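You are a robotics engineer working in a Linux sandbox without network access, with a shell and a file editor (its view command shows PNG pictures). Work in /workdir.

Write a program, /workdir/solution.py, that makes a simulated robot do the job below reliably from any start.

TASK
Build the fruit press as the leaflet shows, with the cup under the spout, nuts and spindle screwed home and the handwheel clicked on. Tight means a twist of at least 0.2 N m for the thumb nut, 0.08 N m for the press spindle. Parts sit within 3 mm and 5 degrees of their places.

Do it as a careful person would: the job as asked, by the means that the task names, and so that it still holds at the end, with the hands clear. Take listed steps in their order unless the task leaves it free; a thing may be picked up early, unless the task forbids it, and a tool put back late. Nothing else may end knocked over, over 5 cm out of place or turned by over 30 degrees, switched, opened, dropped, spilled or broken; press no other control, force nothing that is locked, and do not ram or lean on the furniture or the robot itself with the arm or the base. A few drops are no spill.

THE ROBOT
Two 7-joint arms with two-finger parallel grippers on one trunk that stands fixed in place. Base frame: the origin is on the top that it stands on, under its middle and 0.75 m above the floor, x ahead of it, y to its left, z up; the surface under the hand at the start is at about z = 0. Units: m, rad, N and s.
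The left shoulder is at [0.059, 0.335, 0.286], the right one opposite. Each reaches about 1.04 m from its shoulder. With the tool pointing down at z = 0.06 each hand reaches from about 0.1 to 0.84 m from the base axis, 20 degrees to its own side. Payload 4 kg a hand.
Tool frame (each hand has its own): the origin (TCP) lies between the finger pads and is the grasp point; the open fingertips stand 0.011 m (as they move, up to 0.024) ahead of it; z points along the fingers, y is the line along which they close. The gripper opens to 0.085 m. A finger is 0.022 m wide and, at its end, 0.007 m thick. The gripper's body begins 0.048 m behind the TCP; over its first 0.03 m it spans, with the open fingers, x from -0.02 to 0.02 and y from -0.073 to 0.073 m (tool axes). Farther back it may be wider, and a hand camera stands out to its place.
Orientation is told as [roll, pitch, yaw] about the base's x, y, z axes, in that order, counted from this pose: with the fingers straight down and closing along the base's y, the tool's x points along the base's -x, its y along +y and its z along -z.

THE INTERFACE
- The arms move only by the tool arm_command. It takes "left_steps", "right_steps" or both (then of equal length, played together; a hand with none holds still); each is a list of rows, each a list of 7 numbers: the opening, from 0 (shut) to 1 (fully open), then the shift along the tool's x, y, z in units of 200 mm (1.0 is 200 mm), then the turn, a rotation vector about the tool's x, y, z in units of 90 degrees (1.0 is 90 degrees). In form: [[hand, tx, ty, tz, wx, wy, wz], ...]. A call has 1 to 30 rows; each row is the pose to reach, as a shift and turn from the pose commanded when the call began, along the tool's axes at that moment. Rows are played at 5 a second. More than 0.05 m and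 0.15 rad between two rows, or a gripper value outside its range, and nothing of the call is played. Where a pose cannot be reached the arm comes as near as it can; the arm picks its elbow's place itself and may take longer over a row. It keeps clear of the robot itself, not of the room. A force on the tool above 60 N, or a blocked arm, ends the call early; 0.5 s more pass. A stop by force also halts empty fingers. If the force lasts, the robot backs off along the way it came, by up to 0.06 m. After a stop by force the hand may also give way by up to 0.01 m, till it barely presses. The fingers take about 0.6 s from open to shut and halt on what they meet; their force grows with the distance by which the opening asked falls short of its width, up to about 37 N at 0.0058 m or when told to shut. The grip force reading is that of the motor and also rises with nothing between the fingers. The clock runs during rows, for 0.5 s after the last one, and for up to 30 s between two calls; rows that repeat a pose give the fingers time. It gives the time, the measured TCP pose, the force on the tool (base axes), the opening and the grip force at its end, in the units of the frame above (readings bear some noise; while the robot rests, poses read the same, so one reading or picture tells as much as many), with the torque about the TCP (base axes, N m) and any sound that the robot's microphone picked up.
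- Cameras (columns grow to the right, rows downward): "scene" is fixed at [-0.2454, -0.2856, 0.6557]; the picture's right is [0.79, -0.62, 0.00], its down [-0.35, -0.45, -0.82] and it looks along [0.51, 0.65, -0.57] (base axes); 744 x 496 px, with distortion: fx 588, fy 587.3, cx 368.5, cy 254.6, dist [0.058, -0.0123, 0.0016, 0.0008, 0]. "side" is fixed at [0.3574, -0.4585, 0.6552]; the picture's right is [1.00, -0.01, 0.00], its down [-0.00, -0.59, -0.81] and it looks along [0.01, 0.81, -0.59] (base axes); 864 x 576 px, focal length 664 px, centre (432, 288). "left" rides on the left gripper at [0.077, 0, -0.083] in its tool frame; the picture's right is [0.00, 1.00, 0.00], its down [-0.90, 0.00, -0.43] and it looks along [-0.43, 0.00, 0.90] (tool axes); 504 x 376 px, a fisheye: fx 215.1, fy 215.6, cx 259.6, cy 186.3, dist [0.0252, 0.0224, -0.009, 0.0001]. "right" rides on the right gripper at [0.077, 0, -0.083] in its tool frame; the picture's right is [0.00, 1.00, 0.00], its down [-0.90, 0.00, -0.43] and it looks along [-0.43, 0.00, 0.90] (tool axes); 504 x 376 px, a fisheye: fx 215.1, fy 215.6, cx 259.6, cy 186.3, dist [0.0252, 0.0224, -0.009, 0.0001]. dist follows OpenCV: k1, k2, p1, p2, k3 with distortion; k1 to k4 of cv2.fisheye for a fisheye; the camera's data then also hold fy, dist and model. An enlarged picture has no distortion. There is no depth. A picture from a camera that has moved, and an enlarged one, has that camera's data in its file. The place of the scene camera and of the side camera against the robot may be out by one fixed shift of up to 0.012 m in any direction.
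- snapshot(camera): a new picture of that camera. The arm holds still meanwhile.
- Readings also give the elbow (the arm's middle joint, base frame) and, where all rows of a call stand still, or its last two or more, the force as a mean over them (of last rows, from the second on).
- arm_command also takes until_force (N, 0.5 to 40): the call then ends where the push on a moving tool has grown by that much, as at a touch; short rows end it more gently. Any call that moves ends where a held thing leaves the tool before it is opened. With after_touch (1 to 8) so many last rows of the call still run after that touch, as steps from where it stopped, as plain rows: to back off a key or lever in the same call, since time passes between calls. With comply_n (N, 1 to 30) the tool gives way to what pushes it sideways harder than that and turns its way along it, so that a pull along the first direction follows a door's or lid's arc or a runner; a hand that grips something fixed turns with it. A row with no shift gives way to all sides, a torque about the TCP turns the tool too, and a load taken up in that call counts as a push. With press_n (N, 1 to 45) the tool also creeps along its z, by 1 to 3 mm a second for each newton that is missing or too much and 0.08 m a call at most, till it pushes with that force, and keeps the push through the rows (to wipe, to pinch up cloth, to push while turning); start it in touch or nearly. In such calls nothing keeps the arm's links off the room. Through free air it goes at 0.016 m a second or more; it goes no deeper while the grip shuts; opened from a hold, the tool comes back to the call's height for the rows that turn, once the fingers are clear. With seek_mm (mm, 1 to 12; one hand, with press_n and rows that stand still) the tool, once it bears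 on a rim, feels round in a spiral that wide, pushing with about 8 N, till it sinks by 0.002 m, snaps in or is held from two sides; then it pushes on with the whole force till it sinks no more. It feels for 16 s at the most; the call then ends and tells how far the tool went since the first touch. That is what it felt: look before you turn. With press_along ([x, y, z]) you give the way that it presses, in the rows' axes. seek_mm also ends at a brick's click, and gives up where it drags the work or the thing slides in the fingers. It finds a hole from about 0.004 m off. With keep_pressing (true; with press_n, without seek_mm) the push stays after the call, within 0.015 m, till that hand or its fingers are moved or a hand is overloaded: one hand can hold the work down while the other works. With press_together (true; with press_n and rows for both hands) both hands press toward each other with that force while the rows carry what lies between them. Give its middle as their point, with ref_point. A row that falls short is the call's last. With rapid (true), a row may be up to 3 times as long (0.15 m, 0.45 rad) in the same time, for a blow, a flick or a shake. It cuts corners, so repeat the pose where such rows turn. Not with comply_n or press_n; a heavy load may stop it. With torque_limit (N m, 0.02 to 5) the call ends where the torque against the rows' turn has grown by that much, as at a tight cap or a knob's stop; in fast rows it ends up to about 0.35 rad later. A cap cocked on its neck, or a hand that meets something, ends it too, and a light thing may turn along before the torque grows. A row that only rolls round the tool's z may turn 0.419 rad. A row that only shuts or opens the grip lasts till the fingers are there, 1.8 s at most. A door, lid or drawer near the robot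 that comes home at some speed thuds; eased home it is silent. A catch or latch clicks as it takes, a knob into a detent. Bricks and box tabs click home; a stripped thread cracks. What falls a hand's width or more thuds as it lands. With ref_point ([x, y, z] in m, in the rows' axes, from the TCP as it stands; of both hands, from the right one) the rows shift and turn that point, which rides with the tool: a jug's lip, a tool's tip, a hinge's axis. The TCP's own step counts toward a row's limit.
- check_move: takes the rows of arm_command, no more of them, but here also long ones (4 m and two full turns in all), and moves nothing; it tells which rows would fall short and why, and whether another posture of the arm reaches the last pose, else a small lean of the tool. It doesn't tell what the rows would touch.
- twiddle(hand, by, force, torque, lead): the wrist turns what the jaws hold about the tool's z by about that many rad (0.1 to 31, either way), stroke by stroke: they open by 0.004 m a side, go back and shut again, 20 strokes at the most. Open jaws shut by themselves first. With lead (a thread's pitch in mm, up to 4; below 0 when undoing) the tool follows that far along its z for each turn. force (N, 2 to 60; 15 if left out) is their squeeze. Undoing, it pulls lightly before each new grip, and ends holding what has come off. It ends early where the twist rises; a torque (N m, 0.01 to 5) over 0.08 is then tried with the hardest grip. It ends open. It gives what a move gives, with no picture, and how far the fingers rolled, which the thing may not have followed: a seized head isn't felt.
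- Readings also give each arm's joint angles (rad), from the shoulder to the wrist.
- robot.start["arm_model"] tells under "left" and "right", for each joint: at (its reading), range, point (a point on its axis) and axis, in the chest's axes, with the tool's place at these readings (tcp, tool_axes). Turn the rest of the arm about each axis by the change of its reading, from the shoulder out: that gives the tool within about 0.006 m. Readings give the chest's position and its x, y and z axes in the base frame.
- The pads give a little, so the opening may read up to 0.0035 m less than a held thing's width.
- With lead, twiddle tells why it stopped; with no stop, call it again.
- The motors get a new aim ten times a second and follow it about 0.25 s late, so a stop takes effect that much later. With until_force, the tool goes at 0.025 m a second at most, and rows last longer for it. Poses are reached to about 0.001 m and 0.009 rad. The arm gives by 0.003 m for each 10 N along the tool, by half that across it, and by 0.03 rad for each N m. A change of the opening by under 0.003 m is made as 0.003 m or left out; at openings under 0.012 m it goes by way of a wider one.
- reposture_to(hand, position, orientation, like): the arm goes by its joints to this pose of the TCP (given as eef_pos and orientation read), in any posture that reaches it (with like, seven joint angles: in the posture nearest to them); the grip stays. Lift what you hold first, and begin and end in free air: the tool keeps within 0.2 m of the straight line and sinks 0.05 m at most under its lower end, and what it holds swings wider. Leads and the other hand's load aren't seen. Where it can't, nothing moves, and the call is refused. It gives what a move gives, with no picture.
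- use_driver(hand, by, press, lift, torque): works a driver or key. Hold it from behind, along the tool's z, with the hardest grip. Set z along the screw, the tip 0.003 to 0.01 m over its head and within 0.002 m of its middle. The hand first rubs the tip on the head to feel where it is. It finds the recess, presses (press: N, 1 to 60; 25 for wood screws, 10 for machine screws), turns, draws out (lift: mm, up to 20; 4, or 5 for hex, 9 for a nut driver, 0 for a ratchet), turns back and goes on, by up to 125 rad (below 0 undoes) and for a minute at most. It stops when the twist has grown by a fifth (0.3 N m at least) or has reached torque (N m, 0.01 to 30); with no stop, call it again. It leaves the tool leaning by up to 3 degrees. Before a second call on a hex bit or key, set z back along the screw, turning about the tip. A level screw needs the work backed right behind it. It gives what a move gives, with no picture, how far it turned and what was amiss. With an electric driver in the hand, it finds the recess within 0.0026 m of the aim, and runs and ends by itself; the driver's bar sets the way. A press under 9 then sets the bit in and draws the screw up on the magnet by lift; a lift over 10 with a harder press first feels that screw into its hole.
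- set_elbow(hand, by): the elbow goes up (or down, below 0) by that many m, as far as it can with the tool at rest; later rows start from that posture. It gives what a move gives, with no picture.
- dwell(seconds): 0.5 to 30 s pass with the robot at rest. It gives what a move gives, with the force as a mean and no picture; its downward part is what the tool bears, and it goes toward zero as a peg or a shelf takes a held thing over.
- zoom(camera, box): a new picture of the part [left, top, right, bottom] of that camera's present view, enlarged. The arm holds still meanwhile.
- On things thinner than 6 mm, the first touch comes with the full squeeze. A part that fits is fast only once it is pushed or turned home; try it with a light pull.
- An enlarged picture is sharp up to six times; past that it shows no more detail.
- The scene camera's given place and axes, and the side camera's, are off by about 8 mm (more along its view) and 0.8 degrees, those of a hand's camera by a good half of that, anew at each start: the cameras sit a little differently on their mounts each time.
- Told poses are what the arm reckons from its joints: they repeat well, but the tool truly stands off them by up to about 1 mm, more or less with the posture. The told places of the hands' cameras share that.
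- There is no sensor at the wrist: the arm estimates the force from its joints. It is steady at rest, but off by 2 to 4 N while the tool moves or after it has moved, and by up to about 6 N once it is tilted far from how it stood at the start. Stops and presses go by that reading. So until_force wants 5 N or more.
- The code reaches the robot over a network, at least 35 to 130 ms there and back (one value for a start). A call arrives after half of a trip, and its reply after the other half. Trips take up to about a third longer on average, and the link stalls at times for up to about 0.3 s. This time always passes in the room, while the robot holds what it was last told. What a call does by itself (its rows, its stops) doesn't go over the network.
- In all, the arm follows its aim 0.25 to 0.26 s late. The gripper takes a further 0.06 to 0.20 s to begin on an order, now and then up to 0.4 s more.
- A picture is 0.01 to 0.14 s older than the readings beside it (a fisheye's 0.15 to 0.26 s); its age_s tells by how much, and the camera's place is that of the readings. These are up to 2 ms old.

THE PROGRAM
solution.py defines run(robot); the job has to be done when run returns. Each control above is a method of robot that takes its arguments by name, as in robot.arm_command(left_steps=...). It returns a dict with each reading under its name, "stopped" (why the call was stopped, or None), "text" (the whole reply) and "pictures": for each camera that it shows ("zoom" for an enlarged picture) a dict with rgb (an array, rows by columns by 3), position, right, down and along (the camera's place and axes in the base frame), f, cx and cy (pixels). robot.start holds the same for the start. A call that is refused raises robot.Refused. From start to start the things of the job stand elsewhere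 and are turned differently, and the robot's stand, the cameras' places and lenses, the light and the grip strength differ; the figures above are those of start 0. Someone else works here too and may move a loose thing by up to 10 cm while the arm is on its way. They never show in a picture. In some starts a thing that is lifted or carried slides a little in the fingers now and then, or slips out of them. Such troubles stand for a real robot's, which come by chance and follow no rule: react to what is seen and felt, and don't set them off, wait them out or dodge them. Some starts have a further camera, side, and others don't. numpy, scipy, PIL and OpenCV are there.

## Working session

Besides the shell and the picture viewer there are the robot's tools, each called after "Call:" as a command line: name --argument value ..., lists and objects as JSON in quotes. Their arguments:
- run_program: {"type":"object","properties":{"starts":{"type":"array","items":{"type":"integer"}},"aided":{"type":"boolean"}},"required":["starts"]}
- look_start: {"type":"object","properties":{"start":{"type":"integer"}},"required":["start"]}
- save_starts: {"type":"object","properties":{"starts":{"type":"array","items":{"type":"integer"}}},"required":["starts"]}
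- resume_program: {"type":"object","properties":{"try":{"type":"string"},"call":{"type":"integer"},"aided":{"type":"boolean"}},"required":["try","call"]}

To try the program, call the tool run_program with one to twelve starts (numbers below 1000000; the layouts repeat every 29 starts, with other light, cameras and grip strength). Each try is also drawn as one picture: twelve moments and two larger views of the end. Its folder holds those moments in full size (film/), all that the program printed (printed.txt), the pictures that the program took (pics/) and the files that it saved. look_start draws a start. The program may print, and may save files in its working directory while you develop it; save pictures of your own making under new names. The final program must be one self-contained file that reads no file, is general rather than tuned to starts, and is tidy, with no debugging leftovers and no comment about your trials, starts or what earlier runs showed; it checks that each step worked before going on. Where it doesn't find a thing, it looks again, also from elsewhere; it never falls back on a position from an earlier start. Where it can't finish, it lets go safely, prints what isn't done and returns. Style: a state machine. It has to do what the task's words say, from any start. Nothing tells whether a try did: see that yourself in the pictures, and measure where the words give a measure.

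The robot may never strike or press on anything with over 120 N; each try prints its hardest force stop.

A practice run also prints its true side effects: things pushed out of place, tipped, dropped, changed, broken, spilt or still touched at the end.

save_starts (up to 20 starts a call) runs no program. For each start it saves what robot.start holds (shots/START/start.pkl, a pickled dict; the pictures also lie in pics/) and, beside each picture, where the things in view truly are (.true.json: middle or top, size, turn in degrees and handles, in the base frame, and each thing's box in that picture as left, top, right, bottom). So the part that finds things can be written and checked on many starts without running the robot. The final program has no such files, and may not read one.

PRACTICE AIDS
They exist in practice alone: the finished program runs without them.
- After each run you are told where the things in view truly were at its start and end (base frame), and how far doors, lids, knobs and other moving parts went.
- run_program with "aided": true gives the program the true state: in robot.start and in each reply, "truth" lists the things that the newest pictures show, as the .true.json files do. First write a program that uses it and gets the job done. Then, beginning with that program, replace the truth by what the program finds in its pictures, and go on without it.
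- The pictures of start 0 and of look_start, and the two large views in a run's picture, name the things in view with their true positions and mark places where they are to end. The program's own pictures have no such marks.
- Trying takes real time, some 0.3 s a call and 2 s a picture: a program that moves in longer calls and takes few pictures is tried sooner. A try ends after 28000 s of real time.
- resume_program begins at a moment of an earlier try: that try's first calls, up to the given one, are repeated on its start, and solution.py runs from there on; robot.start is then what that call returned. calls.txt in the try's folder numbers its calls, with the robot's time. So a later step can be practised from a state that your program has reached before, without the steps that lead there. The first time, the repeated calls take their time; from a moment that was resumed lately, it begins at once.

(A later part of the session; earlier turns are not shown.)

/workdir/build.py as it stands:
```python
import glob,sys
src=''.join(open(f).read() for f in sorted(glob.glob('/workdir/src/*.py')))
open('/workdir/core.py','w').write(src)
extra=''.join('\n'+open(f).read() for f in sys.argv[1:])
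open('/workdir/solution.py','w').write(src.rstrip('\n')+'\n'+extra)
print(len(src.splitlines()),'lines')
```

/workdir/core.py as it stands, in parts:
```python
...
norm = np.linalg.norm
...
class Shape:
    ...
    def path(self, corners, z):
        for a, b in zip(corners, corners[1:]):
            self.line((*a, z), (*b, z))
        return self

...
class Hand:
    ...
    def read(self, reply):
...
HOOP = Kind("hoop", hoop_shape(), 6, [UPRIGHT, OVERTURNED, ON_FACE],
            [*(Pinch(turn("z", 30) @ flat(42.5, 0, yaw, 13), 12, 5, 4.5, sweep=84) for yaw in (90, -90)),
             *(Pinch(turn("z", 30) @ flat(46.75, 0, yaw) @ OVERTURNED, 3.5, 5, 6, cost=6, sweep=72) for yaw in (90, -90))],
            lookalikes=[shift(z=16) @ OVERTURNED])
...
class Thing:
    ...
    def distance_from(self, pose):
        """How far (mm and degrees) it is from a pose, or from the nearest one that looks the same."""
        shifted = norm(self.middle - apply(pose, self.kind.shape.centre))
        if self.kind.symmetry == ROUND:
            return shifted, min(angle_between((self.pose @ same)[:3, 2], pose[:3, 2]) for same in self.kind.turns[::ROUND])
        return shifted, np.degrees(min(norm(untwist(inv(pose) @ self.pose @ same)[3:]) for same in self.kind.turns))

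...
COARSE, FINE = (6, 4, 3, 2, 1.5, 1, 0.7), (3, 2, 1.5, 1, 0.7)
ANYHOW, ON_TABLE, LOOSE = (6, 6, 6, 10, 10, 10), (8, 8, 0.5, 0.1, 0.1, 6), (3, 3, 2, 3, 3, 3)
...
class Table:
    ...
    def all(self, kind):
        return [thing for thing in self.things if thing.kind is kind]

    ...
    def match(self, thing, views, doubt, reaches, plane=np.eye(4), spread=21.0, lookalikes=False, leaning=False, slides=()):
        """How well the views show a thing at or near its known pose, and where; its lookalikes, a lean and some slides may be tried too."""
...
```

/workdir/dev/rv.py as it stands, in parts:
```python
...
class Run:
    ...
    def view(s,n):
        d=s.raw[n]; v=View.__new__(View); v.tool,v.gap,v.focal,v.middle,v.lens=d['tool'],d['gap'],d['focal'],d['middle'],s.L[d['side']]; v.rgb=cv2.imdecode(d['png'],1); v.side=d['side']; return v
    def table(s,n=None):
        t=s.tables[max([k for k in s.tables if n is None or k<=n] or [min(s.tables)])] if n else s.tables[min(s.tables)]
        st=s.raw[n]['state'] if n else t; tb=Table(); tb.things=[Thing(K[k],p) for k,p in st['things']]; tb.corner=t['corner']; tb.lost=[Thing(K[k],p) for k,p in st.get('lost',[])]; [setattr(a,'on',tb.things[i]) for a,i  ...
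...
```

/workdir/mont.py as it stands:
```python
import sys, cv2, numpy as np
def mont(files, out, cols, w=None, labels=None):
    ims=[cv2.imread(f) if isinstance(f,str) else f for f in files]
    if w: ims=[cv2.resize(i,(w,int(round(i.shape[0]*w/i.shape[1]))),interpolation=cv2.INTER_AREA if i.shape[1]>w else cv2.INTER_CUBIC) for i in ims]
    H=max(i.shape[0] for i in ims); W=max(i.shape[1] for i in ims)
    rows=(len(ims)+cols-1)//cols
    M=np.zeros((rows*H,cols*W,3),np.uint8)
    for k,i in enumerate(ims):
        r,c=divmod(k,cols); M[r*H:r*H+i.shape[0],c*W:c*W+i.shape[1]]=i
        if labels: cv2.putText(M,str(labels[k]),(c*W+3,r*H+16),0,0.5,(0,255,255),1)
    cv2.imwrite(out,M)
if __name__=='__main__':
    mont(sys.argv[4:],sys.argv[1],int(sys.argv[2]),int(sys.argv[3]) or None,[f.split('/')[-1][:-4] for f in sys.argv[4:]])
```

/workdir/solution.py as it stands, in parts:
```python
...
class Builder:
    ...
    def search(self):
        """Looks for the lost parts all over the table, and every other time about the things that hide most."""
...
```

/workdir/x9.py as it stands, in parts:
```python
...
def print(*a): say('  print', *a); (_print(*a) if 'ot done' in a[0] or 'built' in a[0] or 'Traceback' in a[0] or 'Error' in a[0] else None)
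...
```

```bash
cd /workdir; export OMP_NUM_THREADS=1 OPENCV_FOR_THREADS_NUM=1; cat > tmp/t6.py <<'E'
import sys,re; sys.path.insert(0,'/workdir/dev')
from rv import *
from multiprocessing import Pool
def job(d):
    out=[]; L=open(d+'/log.txt').read(); R=None
    for m in re.finditer(r'views \[([\d, ]+)\]((?:\n.*many.*)*)',L):
        if 'many hoop' not in m[2]: continue
        R=R or Run(d); ns=[int(a) for a in m[1].split(',')]; tb=R.table(ns[0]); h=tb.all(HOOP)
        if not h or not h[0].on: continue
        h=h[0]; V=[R.view(n) for n in ns]; a=tb.match(h,V,LOOSE,COARSE,spread=14,leaning=True); dist=h.distance_from(a[1])
        out.append(f'{d[-11:]}:{ns[0]} {a[0]:.2f} {norm((h.pose-a[1])[:2,3]):.1f}')
    return out
if __name__=='__main__':
    ds=[d for d in sorted(glob.glob('/workdir/runs/04[4-8]*')) if os.path.exists(d+'/views.pkl')]
    with Pool(2) as p: print('; '.join(s for o in p.imap(job,ds) for s in o))
E
timeout 200 python3 tmp/t6.py; timeout 200 python3 dev/dg.py 049_start93:126 049_start82:141 049_start82:145 049_start97:127
```

```text
044_start63:200 0.96 0.2; 044_start63:264 0.95 0.6; 044_start71:191 0.92 2.6; 044_start71:223 0.94 2.4; 044_start71:226 0.95 2.4; 044_start71:231 0.91 2.4; 044_start71:236 0.82 2.0; 044_start71:241 0.93 2.3; 044_start71:246 0.96 2.5; 044_start71:251 0.93 2.2; 044_start71:256 0.93 2.3; 044_start76:213 0.97 0.2; 044_start76:218 0.94 0.3; 044_start76:224 0.99 0.1; 044_start76:228 0.97 0.4; 044_start76:232 0.97 0.1; 044_start76:238 0.97 6.3; 044_start76:243 0.96 0.5; 044_start78:148 0.90 0.6; 044_start78:199 0.98 0.9; 044_start78:204 0.92 0.7; 044_start78:209 0.95 0.6; 044_start78:242 0.98 1.2; 044_start78:248 0.94 1.1; 044_start78:281 0.94 0.7; 044_start78:287 0.92 0.6; 044_start78:305 0.97 1.2; 044_start78:406 0.96 0.8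; 044_start78:419 0.98 0.4; 044_start79:143 0.99 0.3; 044_start79:157 0.99 0.9; 044_start79:244 0.99 0.3; 044_start79:247 1.00 0.3; 044_start79:250 0.98 0.4; 044_start79:253 0.98 0.3; 044_start79:256 0.99 0.3; 044_start79:260 0.99 0.4; 044_start79:264 1.00 0.1; 044_start80:257 0.93 1.3; 044_start80:269 0.92 1.1; 044_start80:272 0.96 1.0; 044_start80:275 0.97 1.1; 044_start80:278 0.97 1.2; 044_start80:281 0.99 1.2; 044_start80:284 0.98 0.8; 044_start81:135 0.98 0.2; 044_start81:201 0.99 1.3; 044_start81:245 0.95 1.5; 044_start81:258 0.79 0.7; 044_start82:136 0.99 0.1; 044_start82:142 0.96 1.9; 044_start82:261 0.93 1.7; 044_start83:136 0.99 0.2; 044_start83:237 0.96 1.1; 044_start84:222 0.97 1.8; 044_start85:204 0.78 2.1; 044_start85:257 0.83 3.3; 044_start85:314 0.89 1.7; 044_start85:319 0.81 1.0; 044_start86:234 0.94 0.9; 47_start103:203 0.96 0.6; 47_start103:215 0.88 0.3; 47_start103:263 0.95 0.9; 047_start24:228 0.93 0.0; 047_start24:231 0.98 0.3; 047_start24:234 0.98 0.1; 047_start24:237 0.97 0.7; 047_start24:240 0.97 0.1; 047_start24:243 0.97 0.6; 047_start24:246 0.93 0.2; 047_start49:128 0.99 0.9; 047_start49:247 0.96 0.6; 047_start71:243 0.96 1.9; 047_start71:246 0.98 1.9; 047_start71:249 0.95 1.9; 047_start71:255 0.94 1.6; 047_start71:266 0.97 2.7; 047_start71:272 0.95 3.0; 047_start76:139 0.98 0.3; 047_start76:143 0.98 0.4; 047_start76:188 0.98 0.1; 047_start76:194 0.92 0.3; 047_start76:239 0.97 0.4; 047_start76:245 0.98 0.2; 047_start76:248 0.99 0.2; 047_start76:251 0.98 0.2; 047_start79:254 0.93 0.3; 047_start80:140 0.91 0.7; 047_start80:146 0.81 7.2; 047_start80:213 0.97 0.4; 047_start80:313 0.85 1.0; 047_start82:212 0.80 0.6; 047_start82:238 0.98 0.6; 047_start84:133 0.78 0.4; 047_start84:136 0.82 1.5; 047_start84:139 0.95 0.4; 047_start84:142 0.96 1.3; 047_start84:145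 0.98 1.5; 047_start84:150 0.94 11.2; 047_start91:148 0.99 1.9; 047_start91:238 0.97 1.9; 047_start91:241 0.95 1.9; 047_start91:244 0.96 1.9; 047_start91:247 0.93 2.1; 047_start91:250 0.95 1.8; 047_start91:253 0.94 2.1; 047_start91:256 0.94 2.1; 047_start93:134 0.96 3.3; 047_start93:176 0.97 1.7; 047_start93:191 0.98 1.3; 047_start93:197 0.73 7.0; 047_start93:291 0.95 7.7; 047_start97:147 0.99 0.4; 047_start97:189 0.93 0.8; 047_start97:192 0.95 0.6; 047_start97:195 0.89 0.3; 047_start97:198 0.96 0.6; 047_start97:201 0.94 0.6; 047_start97:204 0.97 0.2; 48_start103:195 0.96 1.7; 48_start103:201 0.99 1.7; 48_start103:247 0.95 1.1; 048_start24:236 0.98 1.2; 048_start24:262 0.95 1.1; 048_start49:241 0.96 1.2; 048_start71:132 0.76 2.1; 048_start71:138 0.75 1.2; 048_start71:152 0.98 0.2; 048_start71:247 0.98 0.2; 048_start71:296 0.96 0.4; 048_start76:142 1.00 0.2; 048_start76:153 0.95 6.3; 048_start76:201 0.85 0.1; 048_start76:263 0.95 1.0; 048_start76:345 0.96 0.9; 048_start79:135 1.00 0.4; 048_start79:221 0.94 1.0; 048_start79:269 0.94 0.8; 048_start79:301 0.97 0.5; 048_start79:304 0.96 0.7; 048_start80:127 0.94 13.9; 048_start82:231 0.87 2.2; 048_start82:236 0.75 1.9; 048_start82:252 0.96 0.5; 048_start84:126 0.98 1.6; 048_start84:221 0.96 1.0; 048_start84:262 0.87 1.4; 048_start84:275 0.95 2.5; 048_start91:139 0.64 10.2; 048_start91:152 0.94 9.6; 048_start91:263 0.95 0.9; 048_start91:266 0.95 1.0; 048_start91:269 0.92 1.5; 048_start91:272 0.95 0.9; 048_start91:275 0.97 1.0; 048_start93:126 0.98 1.0; 048_start93:140 0.70 0.8; 048_start93:146 0.70 8.4; 048_start97:126 0.78 0.9; 048_start97:200 0.95 0.8; 048_start97:234 0.94 0.5
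049_start93:126: hoop r 10 w12 0/0 RELAY 1s; hoop r 8 w12 0/0 3s 3s
049_start82:141: hoop l 10 w12 0/0 RELAY 2s; hoop r 8 w12 0/0 3s 3s
049_start82:145: hoop l 8 w12 0/0 RELAY 1s; hoop l 8 w12 0/0 3s 3s
049_start97:127: hoop r 7 w12 0/0 RELAY 1s; hoop r 8 w12 0/0 3s 3s
```

```bash
cd /workdir; python3 build.py src_run.py; python3 -m pyflakes solution.py 2>/dev/null; python3 - <<'E'
import ast,re
s=open('/workdir/solution.py').read(); t=ast.parse(s)
names={n.name for n in ast.walk(t) if isinstance(n,(ast.FunctionDef,ast.ClassDef))}|{x.id for n in t.body if isinstance(n,ast.Assign) for a in n.targets for x in ast.walk(a) if isinstance(x,ast.Name)}|{a.asname or a.name for n in t.body if isinstance(n,(ast.Import,ast.ImportFrom)) for a in n.names}
print([n for n in names if len(re.findall(r'\b'+re.escape(n)+r'\b',s))<2])
print([l for l in s.splitlines() if re.search(r'open\(|pickle|truth|start \d|trial|debug',l)])
E
tail -8 solution.py; cp solution.py tmp/solution_050.py; cp -r src tmp/src_050
```

```text
2222 lines
['take_stock', 'put_down', 'finish', 'recover', 'screw', 'choose']
[]
            hand.rise(50)
        for side in (hand.side, *SHOULDERS):
            self.park(side)
        return None


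def run(robot):
    Builder(robot).run()
```

Call:
run_program --starts '[145,147,148,150,152,154,155,157,159,161,163,169]'

```text
start 145: the program ran to its end; ended at 1839 s after 949 calls; force stops 0; side effects: none; picture: runs/050_start145/film.png
truly, at the start (base frame, m): press stand middle [0.359, 0.338, 0.101], turned -92.0 degrees; juice cup middle [0.421, 0.64, 0.02], turned 78.0 degrees; juice pan middle [0.422, 0.52, 0.012], turned -90.0 degrees; oak stave middle [0.247, 0.113, 0.047], turned -78.0 degrees; oak stave middle [0.263, 0.043, 0.047], turned -78.0 degrees; oak stave middle [0.286, 0.122, 0.047], turned -78.0 degrees; oak stave middle [0.302, 0.051, 0.047], turned -78.0 degrees; oak stave middle [0.325, 0.13, 0.047], turned -78.0 degrees; oak stave middle [0.341, 0.06, 0.047], turned -78.0 degrees; basket hoop middle [0.143, 0.601, 0.008], turned 161.0 degrees; press plunger middle [0.441, 0.156, 0.039], turned -93.0 degrees; press yoke middle [0.134, 0.153, 0.01], turned 108.0 degrees; thumb nut middle [0.448, 0.71, 0.008], turned -26.0 degrees; thumb nut middle [0.205, 0.414, 0.008], turned -140.0 degrees; press spindle middle [0.514, 0.014, 0.014], turned -62.0 degrees; handwheel middle [0.598, 0.013, 0.009], turned -113.0 degrees
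truly, at the end (base frame, m): press stand middle [0.359, 0.339, 0.101], turned -92.0 degrees; juice cup middle [0.292, 0.341, 0.033], turned 45.0 degrees; juice pan middle [0.376, 0.338, 0.072], turned -91.0 degrees; oak stave middle [0.423, 0.317, 0.099], turned 59.0 degrees; oak stave middle [0.355, 0.358, 0.099], turned 59.0 degrees; oak stave middle [0.389, 0.378, 0.099], turned -1.0 degrees; oak stave middle [0.354, 0.32, 0.099], turned 119.0 degrees; oak stave middle [0.388, 0.297, 0.099], turned 179.0 degrees; oak stave middle [0.424, 0.357, 0.099], turned 119.0 degrees; basket hoop middle [0.389, 0.338, 0.129], turned -151.0 degrees; press plunger middle [0.388, 0.338, 0.115], turned -72.0 degrees; press yoke middle [0.389, 0.337, 0.176], turned -93.0 degrees; thumb nut middle [0.392, 0.42, 0.19], turned -65.0 degrees; thumb nut middle [0.386, 0.254, 0.19], turned 165.0 degrees; press spindle middle [0.389, 0.337, 0.187], turned -62.0 degrees; handwheel middle [0.389, 0.337, 0.211], turned -85.0 degrees
cup: in place
pan: in place
stave 1: in place
stave 2: in place
stave 3: in place
carry: the part slipped out of the fingers
stave 4: in place
stave 5: in place
stave 6: in place
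hoop: in place
plunger: in place
yoke: in place
thumb nut 1: screwed home
thumb nut 2: screwed home
spindle: screwed home
handwheel: clicked on
The fruit press is built.

start 147: the program ran to its end; ended at 1595 s after 858 calls; force stops 0; side effects: none; picture: runs/050_start147/film.png
truly, at the start (base frame, m): press stand middle [0.378, 0.026, 0.101], turned -86.0 degrees; juice cup middle [0.177, 0.328, 0.02], turned 174.0 degrees; juice pan middle [0.402, 0.354, 0.012], turned -51.0 degrees; oak stave middle [0.249, -0.131, 0.047], turned -96.0 degrees; oak stave middle [0.242, -0.203, 0.047], turned -96.0 degrees; oak stave middle [0.289, -0.135, 0.047], turned -96.0 degrees; oak stave middle [0.282, -0.207, 0.047], turned -96.0 degrees; oak stave middle [0.328, -0.139, 0.047], turned -96.0 degrees; oak stave middle [0.321, -0.211, 0.047], turned -96.0 degrees; basket hoop middle [0.194, 0.216, 0.008], turned -22.0 degrees; press plunger middle [0.449, -0.152, 0.039], turned -106.0 degrees; press yoke middle [0.23, 0.02, 0.01], turned -90.0 degrees; thumb nut middle [0.163, 0.084, 0.008], turned 57.0 degrees; thumb nut middle [0.15, 0.031, 0.008], turned -93.0 degrees; press spindle middle [0.131, -0.175, 0.014], turned 99.0 degrees; handwheel middle [0.61, -0.295, 0.009], turned 97.0 degrees
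truly, at the end (base frame, m): press stand middle [0.378, 0.026, 0.101], turned -86.0 degrees; juice cup middle [0.312, 0.022, 0.033], turned 178.0 degrees; juice pan middle [0.395, 0.027, 0.072], turned -87.0 degrees; oak stave middle [0.443, 0.01, 0.099], turned -117.0 degrees; oak stave middle [0.372, 0.045, 0.099], turned -116.0 degrees; oak stave middle [0.406, 0.067, 0.099], turned 3.0 degrees; oak stave middle [0.375, 0.006, 0.099], turned -57.0 degrees; oak stave middle [0.41, -0.012, 0.099], turned 4.0 degrees; oak stave middle [0.441, 0.049, 0.099], turned -57.0 degrees; basket hoop middle [0.409, 0.028, 0.129], turned -26.0 degrees; press plunger middle [0.409, 0.028, 0.115], turned -96.0 degrees; press yoke middle [0.408, 0.028, 0.176], turned -87.0 degrees; thumb nut middle [0.403, 0.11, 0.19], turned 13.0 degrees; thumb nut middle [0.413, -0.055, 0.19], turned -139.0 degrees; press spindle middle [0.408, 0.028, 0.187], turned -155.0 degrees; handwheel middle [0.408, 0.028, 0.211], turned -169.0 degrees
cup: in place
pan: in place
stave 1: in place
stave 2: in place
stave 3: in place
stave 4: in place
stave 5: in place
stave 6: in place
hoop: in place
plunger: in place
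yoke: in place
thumb nut 1: screwed home
thumb nut 2: screwed home
spindle: screwed home
handwheel: clicked on
The fruit press is built.

start 148: the program ran to its end; ended at 1974 s after 998 calls; force stops 0; side effects: none; picture: runs/050_start148/film.png
truly, at the start (base frame, m): press stand middle [0.326, -0.008, 0.101], turned -90.0 degrees; juice cup middle [0.248, 0.326, 0.02], turned -77.0 degrees; juice pan middle [0.365, 0.179, 0.012], turned -95.0 degrees; oak stave middle [0.198, -0.253, 0.047], turned -80.0 degrees; oak stave middle [0.21, -0.324, 0.047], turned -80.0 degrees; oak stave middle [0.237, -0.246, 0.047], turned -80.0 degrees; oak stave middle [0.25, -0.317, 0.047], turned -80.0 degrees; oak stave middle [0.276, -0.239, 0.047], turned -80.0 degrees; oak stave middle [0.289, -0.31, 0.047], turned -80.0 degrees; basket hoop middle [0.038, 0.121, 0.008], turned -95.0 degrees; press plunger middle [0.083, -0.183, 0.039], turned 32.0 degrees; press yoke middle [0.185, -0.048, 0.01], turned -89.0 degrees; thumb nut middle [0.112, -0.002, 0.008], turned 72.0 degrees; thumb nut middle [0.1, -0.066, 0.008], turned 36.0 degrees; press spindle middle [0.379, -0.359, 0.014], turned -6.0 degrees; handwheel middle [0.451, -0.254, 0.009], turned -5.0 degrees
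truly, at the end (base frame, m): press stand middle [0.326, -0.008, 0.101], turned -90.0 degrees; juice cup middle [0.26, -0.007, 0.033], turned -152.0 degrees; juice pan middle [0.343, -0.008, 0.072], turned -87.0 degrees; oak stave middle [0.391, -0.026, 0.099], turned -117.0 degrees; oak stave middle [0.321, 0.01, 0.099], turned -117.0 degrees; oak stave middle [0.354, 0.033, 0.099], turned -179.0 degrees; oak stave middle [0.323, -0.029, 0.099], turned -57.0 degrees; oak stave middle [0.358, -0.047, 0.099], turned -177.0 degrees; oak stave middle [0.389, 0.014, 0.099], turned -58.0 degrees; basket hoop middle [0.357, -0.007, 0.129], turned -147.0 degrees; press plunger middle [0.357, -0.007, 0.115], turned 21.0 degrees; press yoke middle [0.357, -0.008, 0.176], turned -90.0 degrees; thumb nut middle [0.357, 0.075, 0.19], turned -52.0 degrees; thumb nut middle [0.356, -0.091, 0.19], turned 128.0 degrees; press spindle middle [0.357, -0.008, 0.187], turned -16.0 degrees; handwheel middle [0.357, -0.008, 0.211], turned 33.0 degrees
cup: in place
pan: in place
stave 1: in place
carry: the part slipped out of the fingers
stave 2: in place
stave 3: in place
stave 4: in place
stave 5: in place
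stave 6: in place
hoop: in place
plunger: in place
yoke: in place
thumb nut 1: screwed home
grip: the part slipped out of the fingers
thumb nut 2: screwed home
spindle: screwed home
handwheel: clicked on
The fruit press is built.

start 150: the program ran to its end; ended at 1621 s after 857 calls; force stops 0; side effects: none; picture: runs/050_start150/film.png
truly, at the start (base frame, m): press stand middle [0.407, 0.072, 0.101], turned -87.0 degrees; juice cup middle [0.194, 0.294, 0.02], turned -131.0 degrees; juice pan middle [0.447, 0.364, 0.012], turned 140.0 degrees; oak stave middle [0.262, -0.158, 0.047], turned -95.0 degrees; oak stave middle [0.256, -0.23, 0.047], turned -95.0 degrees; oak stave middle [0.302, -0.162, 0.047], turned -95.0 degrees; oak stave middle [0.296, -0.233, 0.047], turned -95.0 degrees; oak stave middle [0.342, -0.165, 0.047], turned -95.0 degrees; oak stave middle [0.336, -0.237, 0.047], turned -95.0 degrees; basket hoop middle [0.158, 0.15, 0.008], turned -81.0 degrees; press plunger middle [0.447, -0.131, 0.039], turned -91.0 degrees; press yoke middle [0.154, -0.106, 0.01], turned -109.0 degrees; thumb nut middle [0.164, 0.04, 0.008], turned -141.0 degrees; thumb nut middle [0.269, 0.036, 0.008], turned 114.0 degrees; press spindle middle [0.493, -0.244, 0.014], turned -35.0 degrees; handwheel middle [0.56, -0.362, 0.009], turned 116.0 degrees
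truly, at the end (base frame, m): press stand middle [0.407, 0.072, 0.101], turned -87.0 degrees; juice cup middle [0.341, 0.068, 0.033], turned 173.0 degrees; juice pan middle [0.425, 0.073, 0.072], turned -87.0 degrees; oak stave middle [0.473, 0.056, 0.099], turned -117.0 degrees; oak stave middle [0.402, 0.092, 0.099], turned -117.0 degrees; oak stave middle [0.435, 0.115, 0.099], turned 2.0 degrees; oak stave middle [0.404, 0.053, 0.099], turned -57.0 degrees; oak stave middle [0.439, 0.035, 0.099], turned 3.0 degrees; oak stave middle [0.47, 0.096, 0.099], turned -57.0 degrees; basket hoop middle [0.437, 0.074, 0.129], turned -87.0 degrees; press plunger middle [0.437, 0.075, 0.115], turned -58.0 degrees; press yoke middle [0.438, 0.075, 0.176], turned -87.0 degrees; thumb nut middle [0.433, 0.157, 0.19], turned 166.0 degrees; thumb nut middle [0.442, -0.009, 0.19], turned 80.0 degrees; press spindle middle [0.438, 0.075, 0.187], turned 107.0 degrees; handwheel middle [0.438, 0.075, 0.211], turned 165.0 degrees
cup: in place
pan: in place
stave 1: in place
stave 2: in place
stave 3: in place
stave 4: in place
stave 5: in place
stave 6: in place
hoop: in place
plunger: in place
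yoke: in place
thumb nut 1: screwed home
thumb nut 2: screwed home
spindle: screwed home
handwheel: clicked on
The fruit press is built.

start 152: the program ran to its end; ended at 1616 s after 833 calls; force stops 0; side effects: none; picture: runs/050_start152/film.png
truly, at the start (base frame, m): press stand middle [0.403, 0.033, 0.101], turned -83.0 degrees; juice cup middle [0.281, 0.362, 0.02], turned 170.0 degrees; juice pan middle [0.428, 0.291, 0.012], turned 150.0 degrees; oak stave middle [0.203, -0.181, 0.047], turned -82.0 degrees; oak stave middle [0.213, -0.252, 0.047], turned -82.0 degrees; oak stave middle [0.243, -0.175, 0.047], turned -82.0 degrees; oak stave middle [0.252, -0.247, 0.047], turned -82.0 degrees; oak stave middle [0.282, -0.17, 0.047], turned -82.0 degrees; oak stave middle [0.292, -0.241, 0.047], turned -82.0 degrees; basket hoop middle [0.152, 0.206, 0.008], turned -4.0 degrees; press plunger middle [0.442, -0.146, 0.039], turned -1.0 degrees; press yoke middle [0.168, 0.033, 0.01], turned 167.0 degrees; thumb nut middle [0.259, 0.105, 0.008], turned -110.0 degrees; thumb nut middle [0.125, -0.056, 0.008], turned 140.0 degrees; press spindle middle [0.374, -0.191, 0.014], turned -92.0 degrees; handwheel middle [0.511, -0.323, 0.009], turned -123.0 degrees
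truly, at the end (base frame, m): press stand middle [0.403, 0.033, 0.101], turned -83.0 degrees; juice cup middle [0.338, 0.026, 0.033], turned 118.0 degrees; juice pan middle [0.421, 0.035, 0.072], turned -82.0 degrees; oak stave middle [0.465, 0.061, 0.099], turned -52.0 degrees; oak stave middle [0.397, 0.051, 0.099], turned -112.0 degrees; oak stave middle [0.428, 0.076, 0.099], turned 7.0 degrees; oak stave middle [0.403, 0.012, 0.099], turned -52.0 degrees; oak stave middle [0.439, -0.003, 0.099], turned 8.0 degrees; oak stave middle [0.47, 0.021, 0.099], turned -113.0 degrees; basket hoop middle [0.434, 0.037, 0.129], turned 38.0 degrees; press plunger middle [0.436, 0.036, 0.115], turned -1.0 degrees; press yoke middle [0.433, 0.036, 0.176], turned -83.0 degrees; thumb nut middle [0.443, -0.046, 0.19], turned -156.0 degrees; thumb nut middle [0.423, 0.119, 0.19], turned 169.0 degrees; press spindle middle [0.433, 0.036, 0.187], turned 94.0 degrees; handwheel middle [0.433, 0.036, 0.211], turned -86.0 degrees
cup: in place
pan: in place
stave 1: in place
carry: the part slipped out of the fingers
stave 2: in place
stave 3: in place
stave 4: in place
stave 5: in place
stave 6: in place
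hoop: in place
plunger: in place
yoke: in place
thumb nut 1: screwed home
thumb nut 2: screwed home
spindle: screwed home
handwheel: clicked on
The fruit press is built.

start 154: the program ran to its end; ended at 1689 s after 889 calls; force stops 0; side effects: none; picture: runs/050_start154/film.png
truly, at the start (base frame, m): press stand middle [0.353, -0.045, 0.101], turned -80.0 degrees; juice cup middle [0.352, 0.388, 0.02], turned -101.0 degrees; juice pan middle [0.326, 0.186, 0.012], turned -89.0 degrees; oak stave middle [0.154, -0.23, 0.047], turned -78.0 degrees; oak stave middle [0.168, -0.3, 0.047], turned -78.0 degrees; oak stave middle [0.193, -0.221, 0.047], turned -78.0 degrees; oak stave middle [0.207, -0.292, 0.047], turned -78.0 degrees; oak stave middle [0.232, -0.213, 0.047], turned -78.0 degrees; oak stave middle [0.247, -0.284, 0.047], turned -78.0 degrees; basket hoop middle [0.083, 0.176, 0.008], turned -127.0 degrees; press plunger middle [0.38, -0.21, 0.039], turned -90.0 degrees; press yoke middle [0.178, -0.019, 0.01], turned -84.0 degrees; thumb nut middle [0.166, 0.285, 0.008], turned -127.0 degrees; thumb nut middle [0.104, 0.061, 0.008], turned -172.0 degrees; press spindle middle [0.414, -0.325, 0.014], turned -107.0 degrees; handwheel middle [0.593, -0.298, 0.009], turned 134.0 degrees
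truly, at the end (base frame, m): press stand middle [0.353, -0.045, 0.101], turned -80.0 degrees; juice cup middle [0.289, -0.056, 0.033], turned -30.0 degrees; juice pan middle [0.37, -0.042, 0.072], turned -79.0 degrees; oak stave middle [0.412, -0.014, 0.099], turned -49.0 degrees; oak stave middle [0.345, -0.026, 0.099], turned -109.0 degrees; oak stave middle [0.375, -0.001, 0.099], turned -169.0 degrees; oak stave middle [0.352, -0.065, 0.099], turned -49.0 degrees; oak stave middle [0.39, -0.078, 0.099], turned -169.0 degrees; oak stave middle [0.42, -0.052, 0.099], turned -109.0 degrees; basket hoop middle [0.382, -0.039, 0.129], turned 161.0 degrees; press plunger middle [0.382, -0.04, 0.115], turned -71.0 degrees; press yoke middle [0.382, -0.038, 0.176], turned -80.0 degrees; thumb nut middle [0.367, 0.043, 0.19], turned -122.0 degrees; thumb nut middle [0.398, -0.121, 0.19], turned 9.0 degrees; press spindle middle [0.382, -0.038, 0.187], turned -127.0 degrees; handwheel middle [0.382, -0.038, 0.211], turned -111.0 degrees
cup: in place
pan: in place
stave 1: in place
stave 2: in place
stave 3: in place
stave 4: in place
stave 5: in place
stave 6: in place
hoop: in place
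plunger: in place
yoke: in place
thumb nut 1: screwed home
thumb nut 2: screwed home
spindle: screwed home
handwheel: clicked on
The fruit press is built.

start 155: the program ran to its end; ended at 1620 s after 835 calls; force stops 0; side effects: none; picture: runs/050_start155/film.png
truly, at the start (base frame, m): press stand middle [0.39, 0.005, 0.101], turned -90.0 degrees; juice cup middle [0.25, 0.365, 0.02], turned 80.0 degrees; juice pan middle [0.552, 0.282, 0.012], turned -92.0 degrees; oak stave middle [0.222, -0.203, 0.047], turned -70.0 degrees; oak stave middle [0.247, -0.271, 0.047], turned -70.0 degrees; oak stave middle [0.26, -0.19, 0.047], turned -70.0 degrees; oak stave middle [0.284, -0.258, 0.047], turned -70.0 degrees; oak stave middle [0.297, -0.176, 0.047], turned -70.0 degrees; oak stave middle [0.322, -0.244, 0.047], turned -70.0 degrees; basket hoop middle [0.287, 0.186, 0.008], turned 180.0 degrees; press plunger middle [0.429, -0.166, 0.039], turned -81.0 degrees; press yoke middle [0.157, -0.011, 0.01], turned -98.0 degrees; thumb nut middle [0.42, 0.432, 0.008], turned 114.0 degrees; thumb nut middle [0.426, 0.166, 0.008], turned -10.0 degrees; press spindle middle [0.231, -0.075, 0.014], turned 129.0 degrees; handwheel middle [0.633, -0.327, 0.009], turned 128.0 degrees
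truly, at the end (base frame, m): press stand middle [0.391, 0.006, 0.101], turned -90.0 degrees; juice cup middle [0.326, 0.007, 0.033], turned 5.0 degrees; juice pan middle [0.409, 0.006, 0.072], turned -90.0 degrees; oak stave middle [0.456, 0.026, 0.099], turned -60.0 degrees; oak stave middle [0.387, 0.026, 0.099], turned -120.0 degrees; oak stave middle [0.421, 0.046, 0.099], turned -180.0 degrees; oak stave middle [0.387, -0.014, 0.099], turned -59.0 degrees; oak stave middle [0.422, -0.033, 0.099], turned 0.0 degrees; oak stave middle [0.456, -0.013, 0.099], turned -120.0 degrees; basket hoop middle [0.42, 0.007, 0.129], turned 150.0 degrees; press plunger middle [0.42, 0.007, 0.115], turned -23.0 degrees; press yoke middle [0.421, 0.006, 0.176], turned -89.0 degrees; thumb nut middle [0.42, 0.089, 0.19], turned 63.0 degrees; thumb nut middle [0.421, -0.077, 0.19], turned -47.0 degrees; press spindle middle [0.421, 0.006, 0.187], turned 49.0 degrees; handwheel middle [0.421, 0.006, 0.211], turned -149.0 degrees
cup: in place
pan: in place
stave 1: in place
stave 2: in place
stave 3: in place
stave 4: in place
stave 5: in place
stave 6: in place
hoop: in place
plunger: in place
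yoke: in place
thumb nut 1: screwed home
thumb nut 2: screwed home
spindle: screwed home
handwheel: clicked on
The fruit press is built.

start 157: the program ran to its end; ended at 1749 s after 900 calls; force stops 0; side effects: none; picture: runs/050_start157/film.png
truly, at the start (base frame, m): press stand middle [0.34, 0.014, 0.101], turned -4.0 degrees; juice cup middle [0.143, 0.099, 0.02], turned 91.0 degrees; juice pan middle [0.407, 0.209, 0.012], turned -85.0 degrees; oak stave middle [0.215, -0.16, 0.047], turned -94.0 degrees; oak stave middle [0.21, -0.232, 0.047], turned -94.0 degrees; oak stave middle [0.255, -0.163, 0.047], turned -94.0 degrees; oak stave middle [0.25, -0.235, 0.047], turned -94.0 degrees; oak stave middle [0.295, -0.165, 0.047], turned -94.0 degrees; oak stave middle [0.29, -0.237, 0.047], turned -94.0 degrees; basket hoop middle [0.2, 0.252, 0.008], turned -177.0 degrees; press plunger middle [0.424, -0.172, 0.039], turned -170.0 degrees; press yoke middle [0.12, -0.065, 0.01], turned -102.0 degrees; thumb nut middle [0.282, 0.376, 0.008], turned -44.0 degrees; thumb nut middle [0.352, -0.323, 0.008], turned -173.0 degrees; press spindle middle [0.237, -0.311, 0.014], turned -175.0 degrees; handwheel middle [0.567, -0.36, 0.009], turned -120.0 degrees
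truly, at the end (base frame, m): press stand middle [0.34, 0.014, 0.101], turned -4.0 degrees; juice cup middle [0.335, -0.053, 0.033], turned 95.0 degrees; juice pan middle [0.342, 0.03, 0.072], turned -3.0 degrees; oak stave middle [0.364, 0.076, 0.099], turned -33.0 degrees; oak stave middle [0.321, 0.01, 0.099], turned -33.0 degrees; oak stave middle [0.303, 0.044, 0.099], turned -92.0 degrees; oak stave middle [0.361, 0.008, 0.099], turned 27.0 degrees; oak stave middle [0.383, 0.041, 0.099], turned -92.0 degrees; oak stave middle [0.324, 0.078, 0.099], turned 27.0 degrees; basket hoop middle [0.344, 0.043, 0.129], turned 117.0 degrees; press plunger middle [0.344, 0.043, 0.115], turned -155.0 degrees; press yoke middle [0.342, 0.044, 0.176], turned -4.0 degrees; thumb nut middle [0.424, 0.038, 0.19], turned -100.0 degrees; thumb nut middle [0.259, 0.049, 0.19], turned 101.0 degrees; press spindle middle [0.342, 0.044, 0.187], turned -117.0 degrees; handwheel middle [0.342, 0.044, 0.211], turned -63.0 degrees
cup: in place
carry: the part slipped out of the fingers
pan: in place
stave 1: in place
stave 2: in place
stave 3: in place
stave 4: in place
stave 5: in place
stave 6: in place
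hoop: in place
plunger: in place
yoke: in place
thumb nut 1: screwed home
thumb nut 2: screwed home
spindle: screwed home
handwheel: clicked on
The fruit press is built.

start 159: the program ran to its end; ended at 1821 s after 918 calls; force stops 0; side effects: none; picture: runs/050_start159/film.png
truly, at the start (base frame, m): press stand middle [0.374, 0.069, 0.101], turned -80.0 degrees; juice cup middle [0.34, 0.445, 0.02], turned -148.0 degrees; juice pan middle [0.412, 0.285, 0.012], turned -94.0 degrees; oak stave middle [0.269, -0.166, 0.047], turned -81.0 degrees; oak stave middle [0.28, -0.237, 0.047], turned -81.0 degrees; oak stave middle [0.309, -0.16, 0.047], turned -81.0 degrees; oak stave middle [0.32, -0.231, 0.047], turned -81.0 degrees; oak stave middle [0.348, -0.154, 0.047], turned -81.0 degrees; oak stave middle [0.359, -0.225, 0.047], turned -81.0 degrees; basket hoop middle [0.235, 0.345, 0.008], turned 173.0 degrees; press plunger middle [0.5, -0.31, 0.039], turned -70.0 degrees; press yoke middle [0.151, 0.111, 0.01], turned 116.0 degrees; thumb nut middle [0.28, 0.234, 0.008], turned 36.0 degrees; thumb nut middle [0.2, -0.268, 0.008], turned 152.0 degrees; press spindle middle [0.137, -0.042, 0.014], turned -127.0 degrees; handwheel middle [0.443, -0.112, 0.009], turned -168.0 degrees
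truly, at the end (base frame, m): press stand middle [0.374, 0.069, 0.101], turned -80.0 degrees; juice cup middle [0.309, 0.059, 0.033], turned -150.0 degrees; juice pan middle [0.391, 0.072, 0.072], turned -81.0 degrees; oak stave middle [0.44, 0.06, 0.099], turned -111.0 degrees; oak stave middle [0.366, 0.088, 0.099], turned -111.0 degrees; oak stave middle [0.397, 0.113, 0.099], turned 9.0 degrees; oak stave middle [0.372, 0.049, 0.099], turned -51.0 degrees; oak stave middle [0.409, 0.035, 0.099], turned 9.0 degrees; oak stave middle [0.434, 0.099, 0.099], turned -51.0 degrees; basket hoop middle [0.403, 0.074, 0.129], turned 39.0 degrees; press plunger middle [0.403, 0.075, 0.115], turned -19.0 degrees; press yoke middle [0.404, 0.074, 0.176], turned 99.0 degrees; thumb nut middle [0.418, -0.008, 0.19], turned -23.0 degrees; thumb nut middle [0.39, 0.156, 0.19], turned -174.0 degrees; press spindle middle [0.404, 0.074, 0.187], turned -109.0 degrees; handwheel middle [0.404, 0.074, 0.211], turned -149.0 degrees
cup: in place
pan: in place
stave 1: in place
stave 2: in place
stave 3: in place
stave 4: in place
stave 5: in place
carry: the part slipped out of the fingers
stave 6: in place
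grip: the hoop is not where it seemed to be
hoop: in place
plunger: in place
yoke: in place
thumb nut 1: screwed home
thumb nut 2: screwed home
spindle: screwed home
carry: the part slipped out of the fingers
handwheel: clicked on
The fruit press is built.

start 161: the program ran to its end; ended at 1554 s after 824 calls; force stops 0; side effects: none; picture: runs/050_start161/film.png
truly, at the start (base frame, m): press stand middle [0.396, 0.024, 0.101], turned -89.0 degrees; juice cup middle [0.111, 0.145, 0.02], turned 97.0 degrees; juice pan middle [0.378, 0.23, 0.012], turned -90.0 degrees; oak stave middle [0.254, -0.142, 0.047], turned -95.0 degrees; oak stave middle [0.248, -0.214, 0.047], turned -95.0 degrees; oak stave middle [0.294, -0.145, 0.047], turned -95.0 degrees; oak stave middle [0.288, -0.217, 0.047], turned -95.0 degrees; oak stave middle [0.334, -0.149, 0.047], turned -95.0 degrees; oak stave middle [0.327, -0.221, 0.047], turned -95.0 degrees; basket hoop middle [0.217, 0.304, 0.008], turned 29.0 degrees; press plunger middle [0.48, -0.401, 0.039], turned 94.0 degrees; press yoke middle [0.235, 0.039, 0.01], turned -79.0 degrees; thumb nut middle [0.467, -0.119, 0.008], turned 14.0 degrees; thumb nut middle [0.174, -0.253, 0.008], turned 151.0 degrees; press spindle middle [0.406, -0.115, 0.014], turned -12.0 degrees; handwheel middle [0.501, -0.284, 0.009], turned 23.0 degrees
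truly, at the end (base frame, m): press stand middle [0.396, 0.024, 0.101], turned -89.0 degrees; juice cup middle [0.33, 0.023, 0.033], turned 8.0 degrees; juice pan middle [0.413, 0.025, 0.072], turned -89.0 degrees; oak stave middle [0.46, 0.006, 0.099], turned -118.0 degrees; oak stave middle [0.39, 0.046, 0.099], turned -119.0 degrees; oak stave middle [0.425, 0.066, 0.099], turned 1.0 degrees; oak stave middle [0.391, 0.006, 0.099], turned -59.0 degrees; oak stave middle [0.426, -0.014, 0.099], turned 1.0 degrees; oak stave middle [0.459, 0.046, 0.099], turned -59.0 degrees; basket hoop middle [0.426, 0.025, 0.129], turned 31.0 degrees; press plunger middle [0.426, 0.026, 0.115], turned 168.0 degrees; press yoke middle [0.426, 0.025, 0.176], turned -88.0 degrees; thumb nut middle [0.427, -0.059, 0.19], turned -41.0 degrees; thumb nut middle [0.424, 0.107, 0.19], turned 157.0 degrees; press spindle middle [0.426, 0.025, 0.187], turned 169.0 degrees; handwheel middle [0.426, 0.025, 0.211], turned 62.0 degrees
cup: in place
pan: in place
stave 1: in place
stave 2: in place
stave 3: in place
stave 4: in place
stave 5: in place
stave 6: in place
hoop: in place
plunger: in place
yoke: in place
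thumb nut 1: screwed home
thumb nut 2: screwed home
spindle: screwed home
handwheel: clicked on
The fruit press is built.

start 163: the program ran to its end; ended at 1635 s after 867 calls; force stops 0; side effects: none; picture: runs/050_start163/film.png
truly, at the start (base frame, m): press stand middle [0.352, 0.479, 0.101], turned -97.0 degrees; juice cup middle [0.449, 0.793, 0.02], turned -151.0 degrees; juice pan middle [0.37, 0.686, 0.012], turned -91.0 degrees; oak stave middle [0.21, 0.27, 0.047], turned -111.0 degrees; oak stave middle [0.184, 0.202, 0.047], turned -111.0 degrees; oak stave middle [0.247, 0.255, 0.047], turned -111.0 degrees; oak stave middle [0.221, 0.188, 0.047], turned -111.0 degrees; oak stave middle [0.284, 0.241, 0.047], turned -111.0 degrees; oak stave middle [0.259, 0.174, 0.047], turned -111.0 degrees; basket hoop middle [0.206, 0.67, 0.008], turned -88.0 degrees; press plunger middle [0.393, 0.294, 0.039], turned -117.0 degrees; press yoke middle [0.085, 0.499, 0.01], turned -30.0 degrees; thumb nut middle [0.193, 0.385, 0.008], turned -104.0 degrees; thumb nut middle [0.045, 0.614, 0.008], turned -80.0 degrees; press spindle middle [0.458, 0.116, 0.014], turned -96.0 degrees; handwheel middle [0.549, 0.206, 0.009], turned 80.0 degrees
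truly, at the end (base frame, m): press stand middle [0.352, 0.479, 0.101], turned -97.0 degrees; juice cup middle [0.288, 0.486, 0.033], turned 158.0 degrees; juice pan middle [0.37, 0.476, 0.072], turned -95.0 degrees; oak stave middle [0.415, 0.453, 0.099], turned -126.0 degrees; oak stave middle [0.35, 0.498, 0.099], turned -125.0 degrees; oak stave middle [0.387, 0.515, 0.099], turned 175.0 degrees; oak stave middle [0.347, 0.458, 0.099], turned 115.0 degrees; oak stave middle [0.379, 0.435, 0.099], turned -5.0 degrees; oak stave middle [0.418, 0.492, 0.099], turned -65.0 degrees; basket hoop middle [0.382, 0.475, 0.129], turned 145.0 degrees; press plunger middle [0.384, 0.475, 0.115], turned -79.0 degrees; press yoke middle [0.382, 0.475, 0.176], turned -97.0 degrees; thumb nut middle [0.372, 0.393, 0.19], turned -168.0 degrees; thumb nut middle [0.392, 0.558, 0.19], turned -156.0 degrees; press spindle middle [0.382, 0.475, 0.187], turned 114.0 degrees; handwheel middle [0.382, 0.475, 0.211], turned 171.0 degrees
cup: in place
pan: in place
stave 1: in place
stave 2: in place
stave 3: in place
stave 4: in place
stave 5: in place
stave 6: in place
hoop: in place
plunger: in place
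yoke: in place
thumb nut 1: screwed home
thumb nut 2: screwed home
spindle: screwed home
handwheel: clicked on
The fruit press is built.

start 169: the program ran to its end; ended at 1616 s after 851 calls; force stops 0; side effects: none; picture: runs/050_start169/film.png
truly, at the start (base frame, m): press stand middle [0.388, 0.009, 0.101], turned -91.0 degrees; juice cup middle [0.399, 0.326, 0.02], turned -105.0 degrees; juice pan middle [0.414, 0.2, 0.012], turned -99.0 degrees; oak stave middle [0.276, -0.214, 0.047], turned -82.0 degrees; oak stave middle [0.285, -0.285, 0.047], turned -82.0 degrees; oak stave middle [0.316, -0.208, 0.047], turned -82.0 degrees; oak stave middle [0.325, -0.28, 0.047], turned -82.0 degrees; oak stave middle [0.355, -0.203, 0.047], turned -82.0 degrees; oak stave middle [0.365, -0.275, 0.047], turned -82.0 degrees; basket hoop middle [0.196, 0.291, 0.008], turned 88.0 degrees; press plunger middle [0.506, -0.368, 0.039], turned 94.0 degrees; press yoke middle [0.242, 0.107, 0.01], turned -93.0 degrees; thumb nut middle [0.154, 0.168, 0.008], turned -124.0 degrees; thumb nut middle [0.179, -0.221, 0.008], turned 153.0 degrees; press spindle middle [0.464, -0.183, 0.014], turned -52.0 degrees; handwheel middle [0.589, -0.246, 0.009], turned 8.0 degrees
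truly, at the end (base frame, m): press stand middle [0.388, 0.009, 0.101], turned -91.0 degrees; juice cup middle [0.322, 0.009, 0.033], turned -104.0 degrees; juice pan middle [0.406, 0.009, 0.072], turned -90.0 degrees; oak stave middle [0.452, -0.011, 0.099], turned -120.0 degrees; oak stave middle [0.384, 0.03, 0.099], turned -120.0 degrees; oak stave middle [0.419, 0.049, 0.099], turned 0.0 degrees; oak stave middle [0.384, -0.01, 0.099], turned -60.0 degrees; oak stave middle [0.419, -0.03, 0.099], turned 0.0 degrees; oak stave middle [0.453, 0.029, 0.099], turned -61.0 degrees; basket hoop middle [0.419, 0.009, 0.129], turned 90.0 degrees; press plunger middle [0.419, 0.01, 0.115], turned 155.0 degrees; press yoke middle [0.418, 0.008, 0.176], turned -91.0 degrees; thumb nut middle [0.419, 0.092, 0.19], turned -177.0 degrees; thumb nut middle [0.417, -0.074, 0.19], turned 164.0 degrees; press spindle middle [0.418, 0.008, 0.187], turned 80.0 degrees; handwheel middle [0.418, 0.008, 0.211], turned -60.0 degrees
cup: in place
pan: in place
stave 1: in place
stave 2: in place
stave 3: in place
stave 4: in place
stave 5: in place
stave 6: in place
hoop: in place
plunger: in place
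yoke: in place
thumb nut 1: screwed home
thumb nut 2: screwed home
spindle: screwed home
handwheel: clicked on
The fruit press is built.
```

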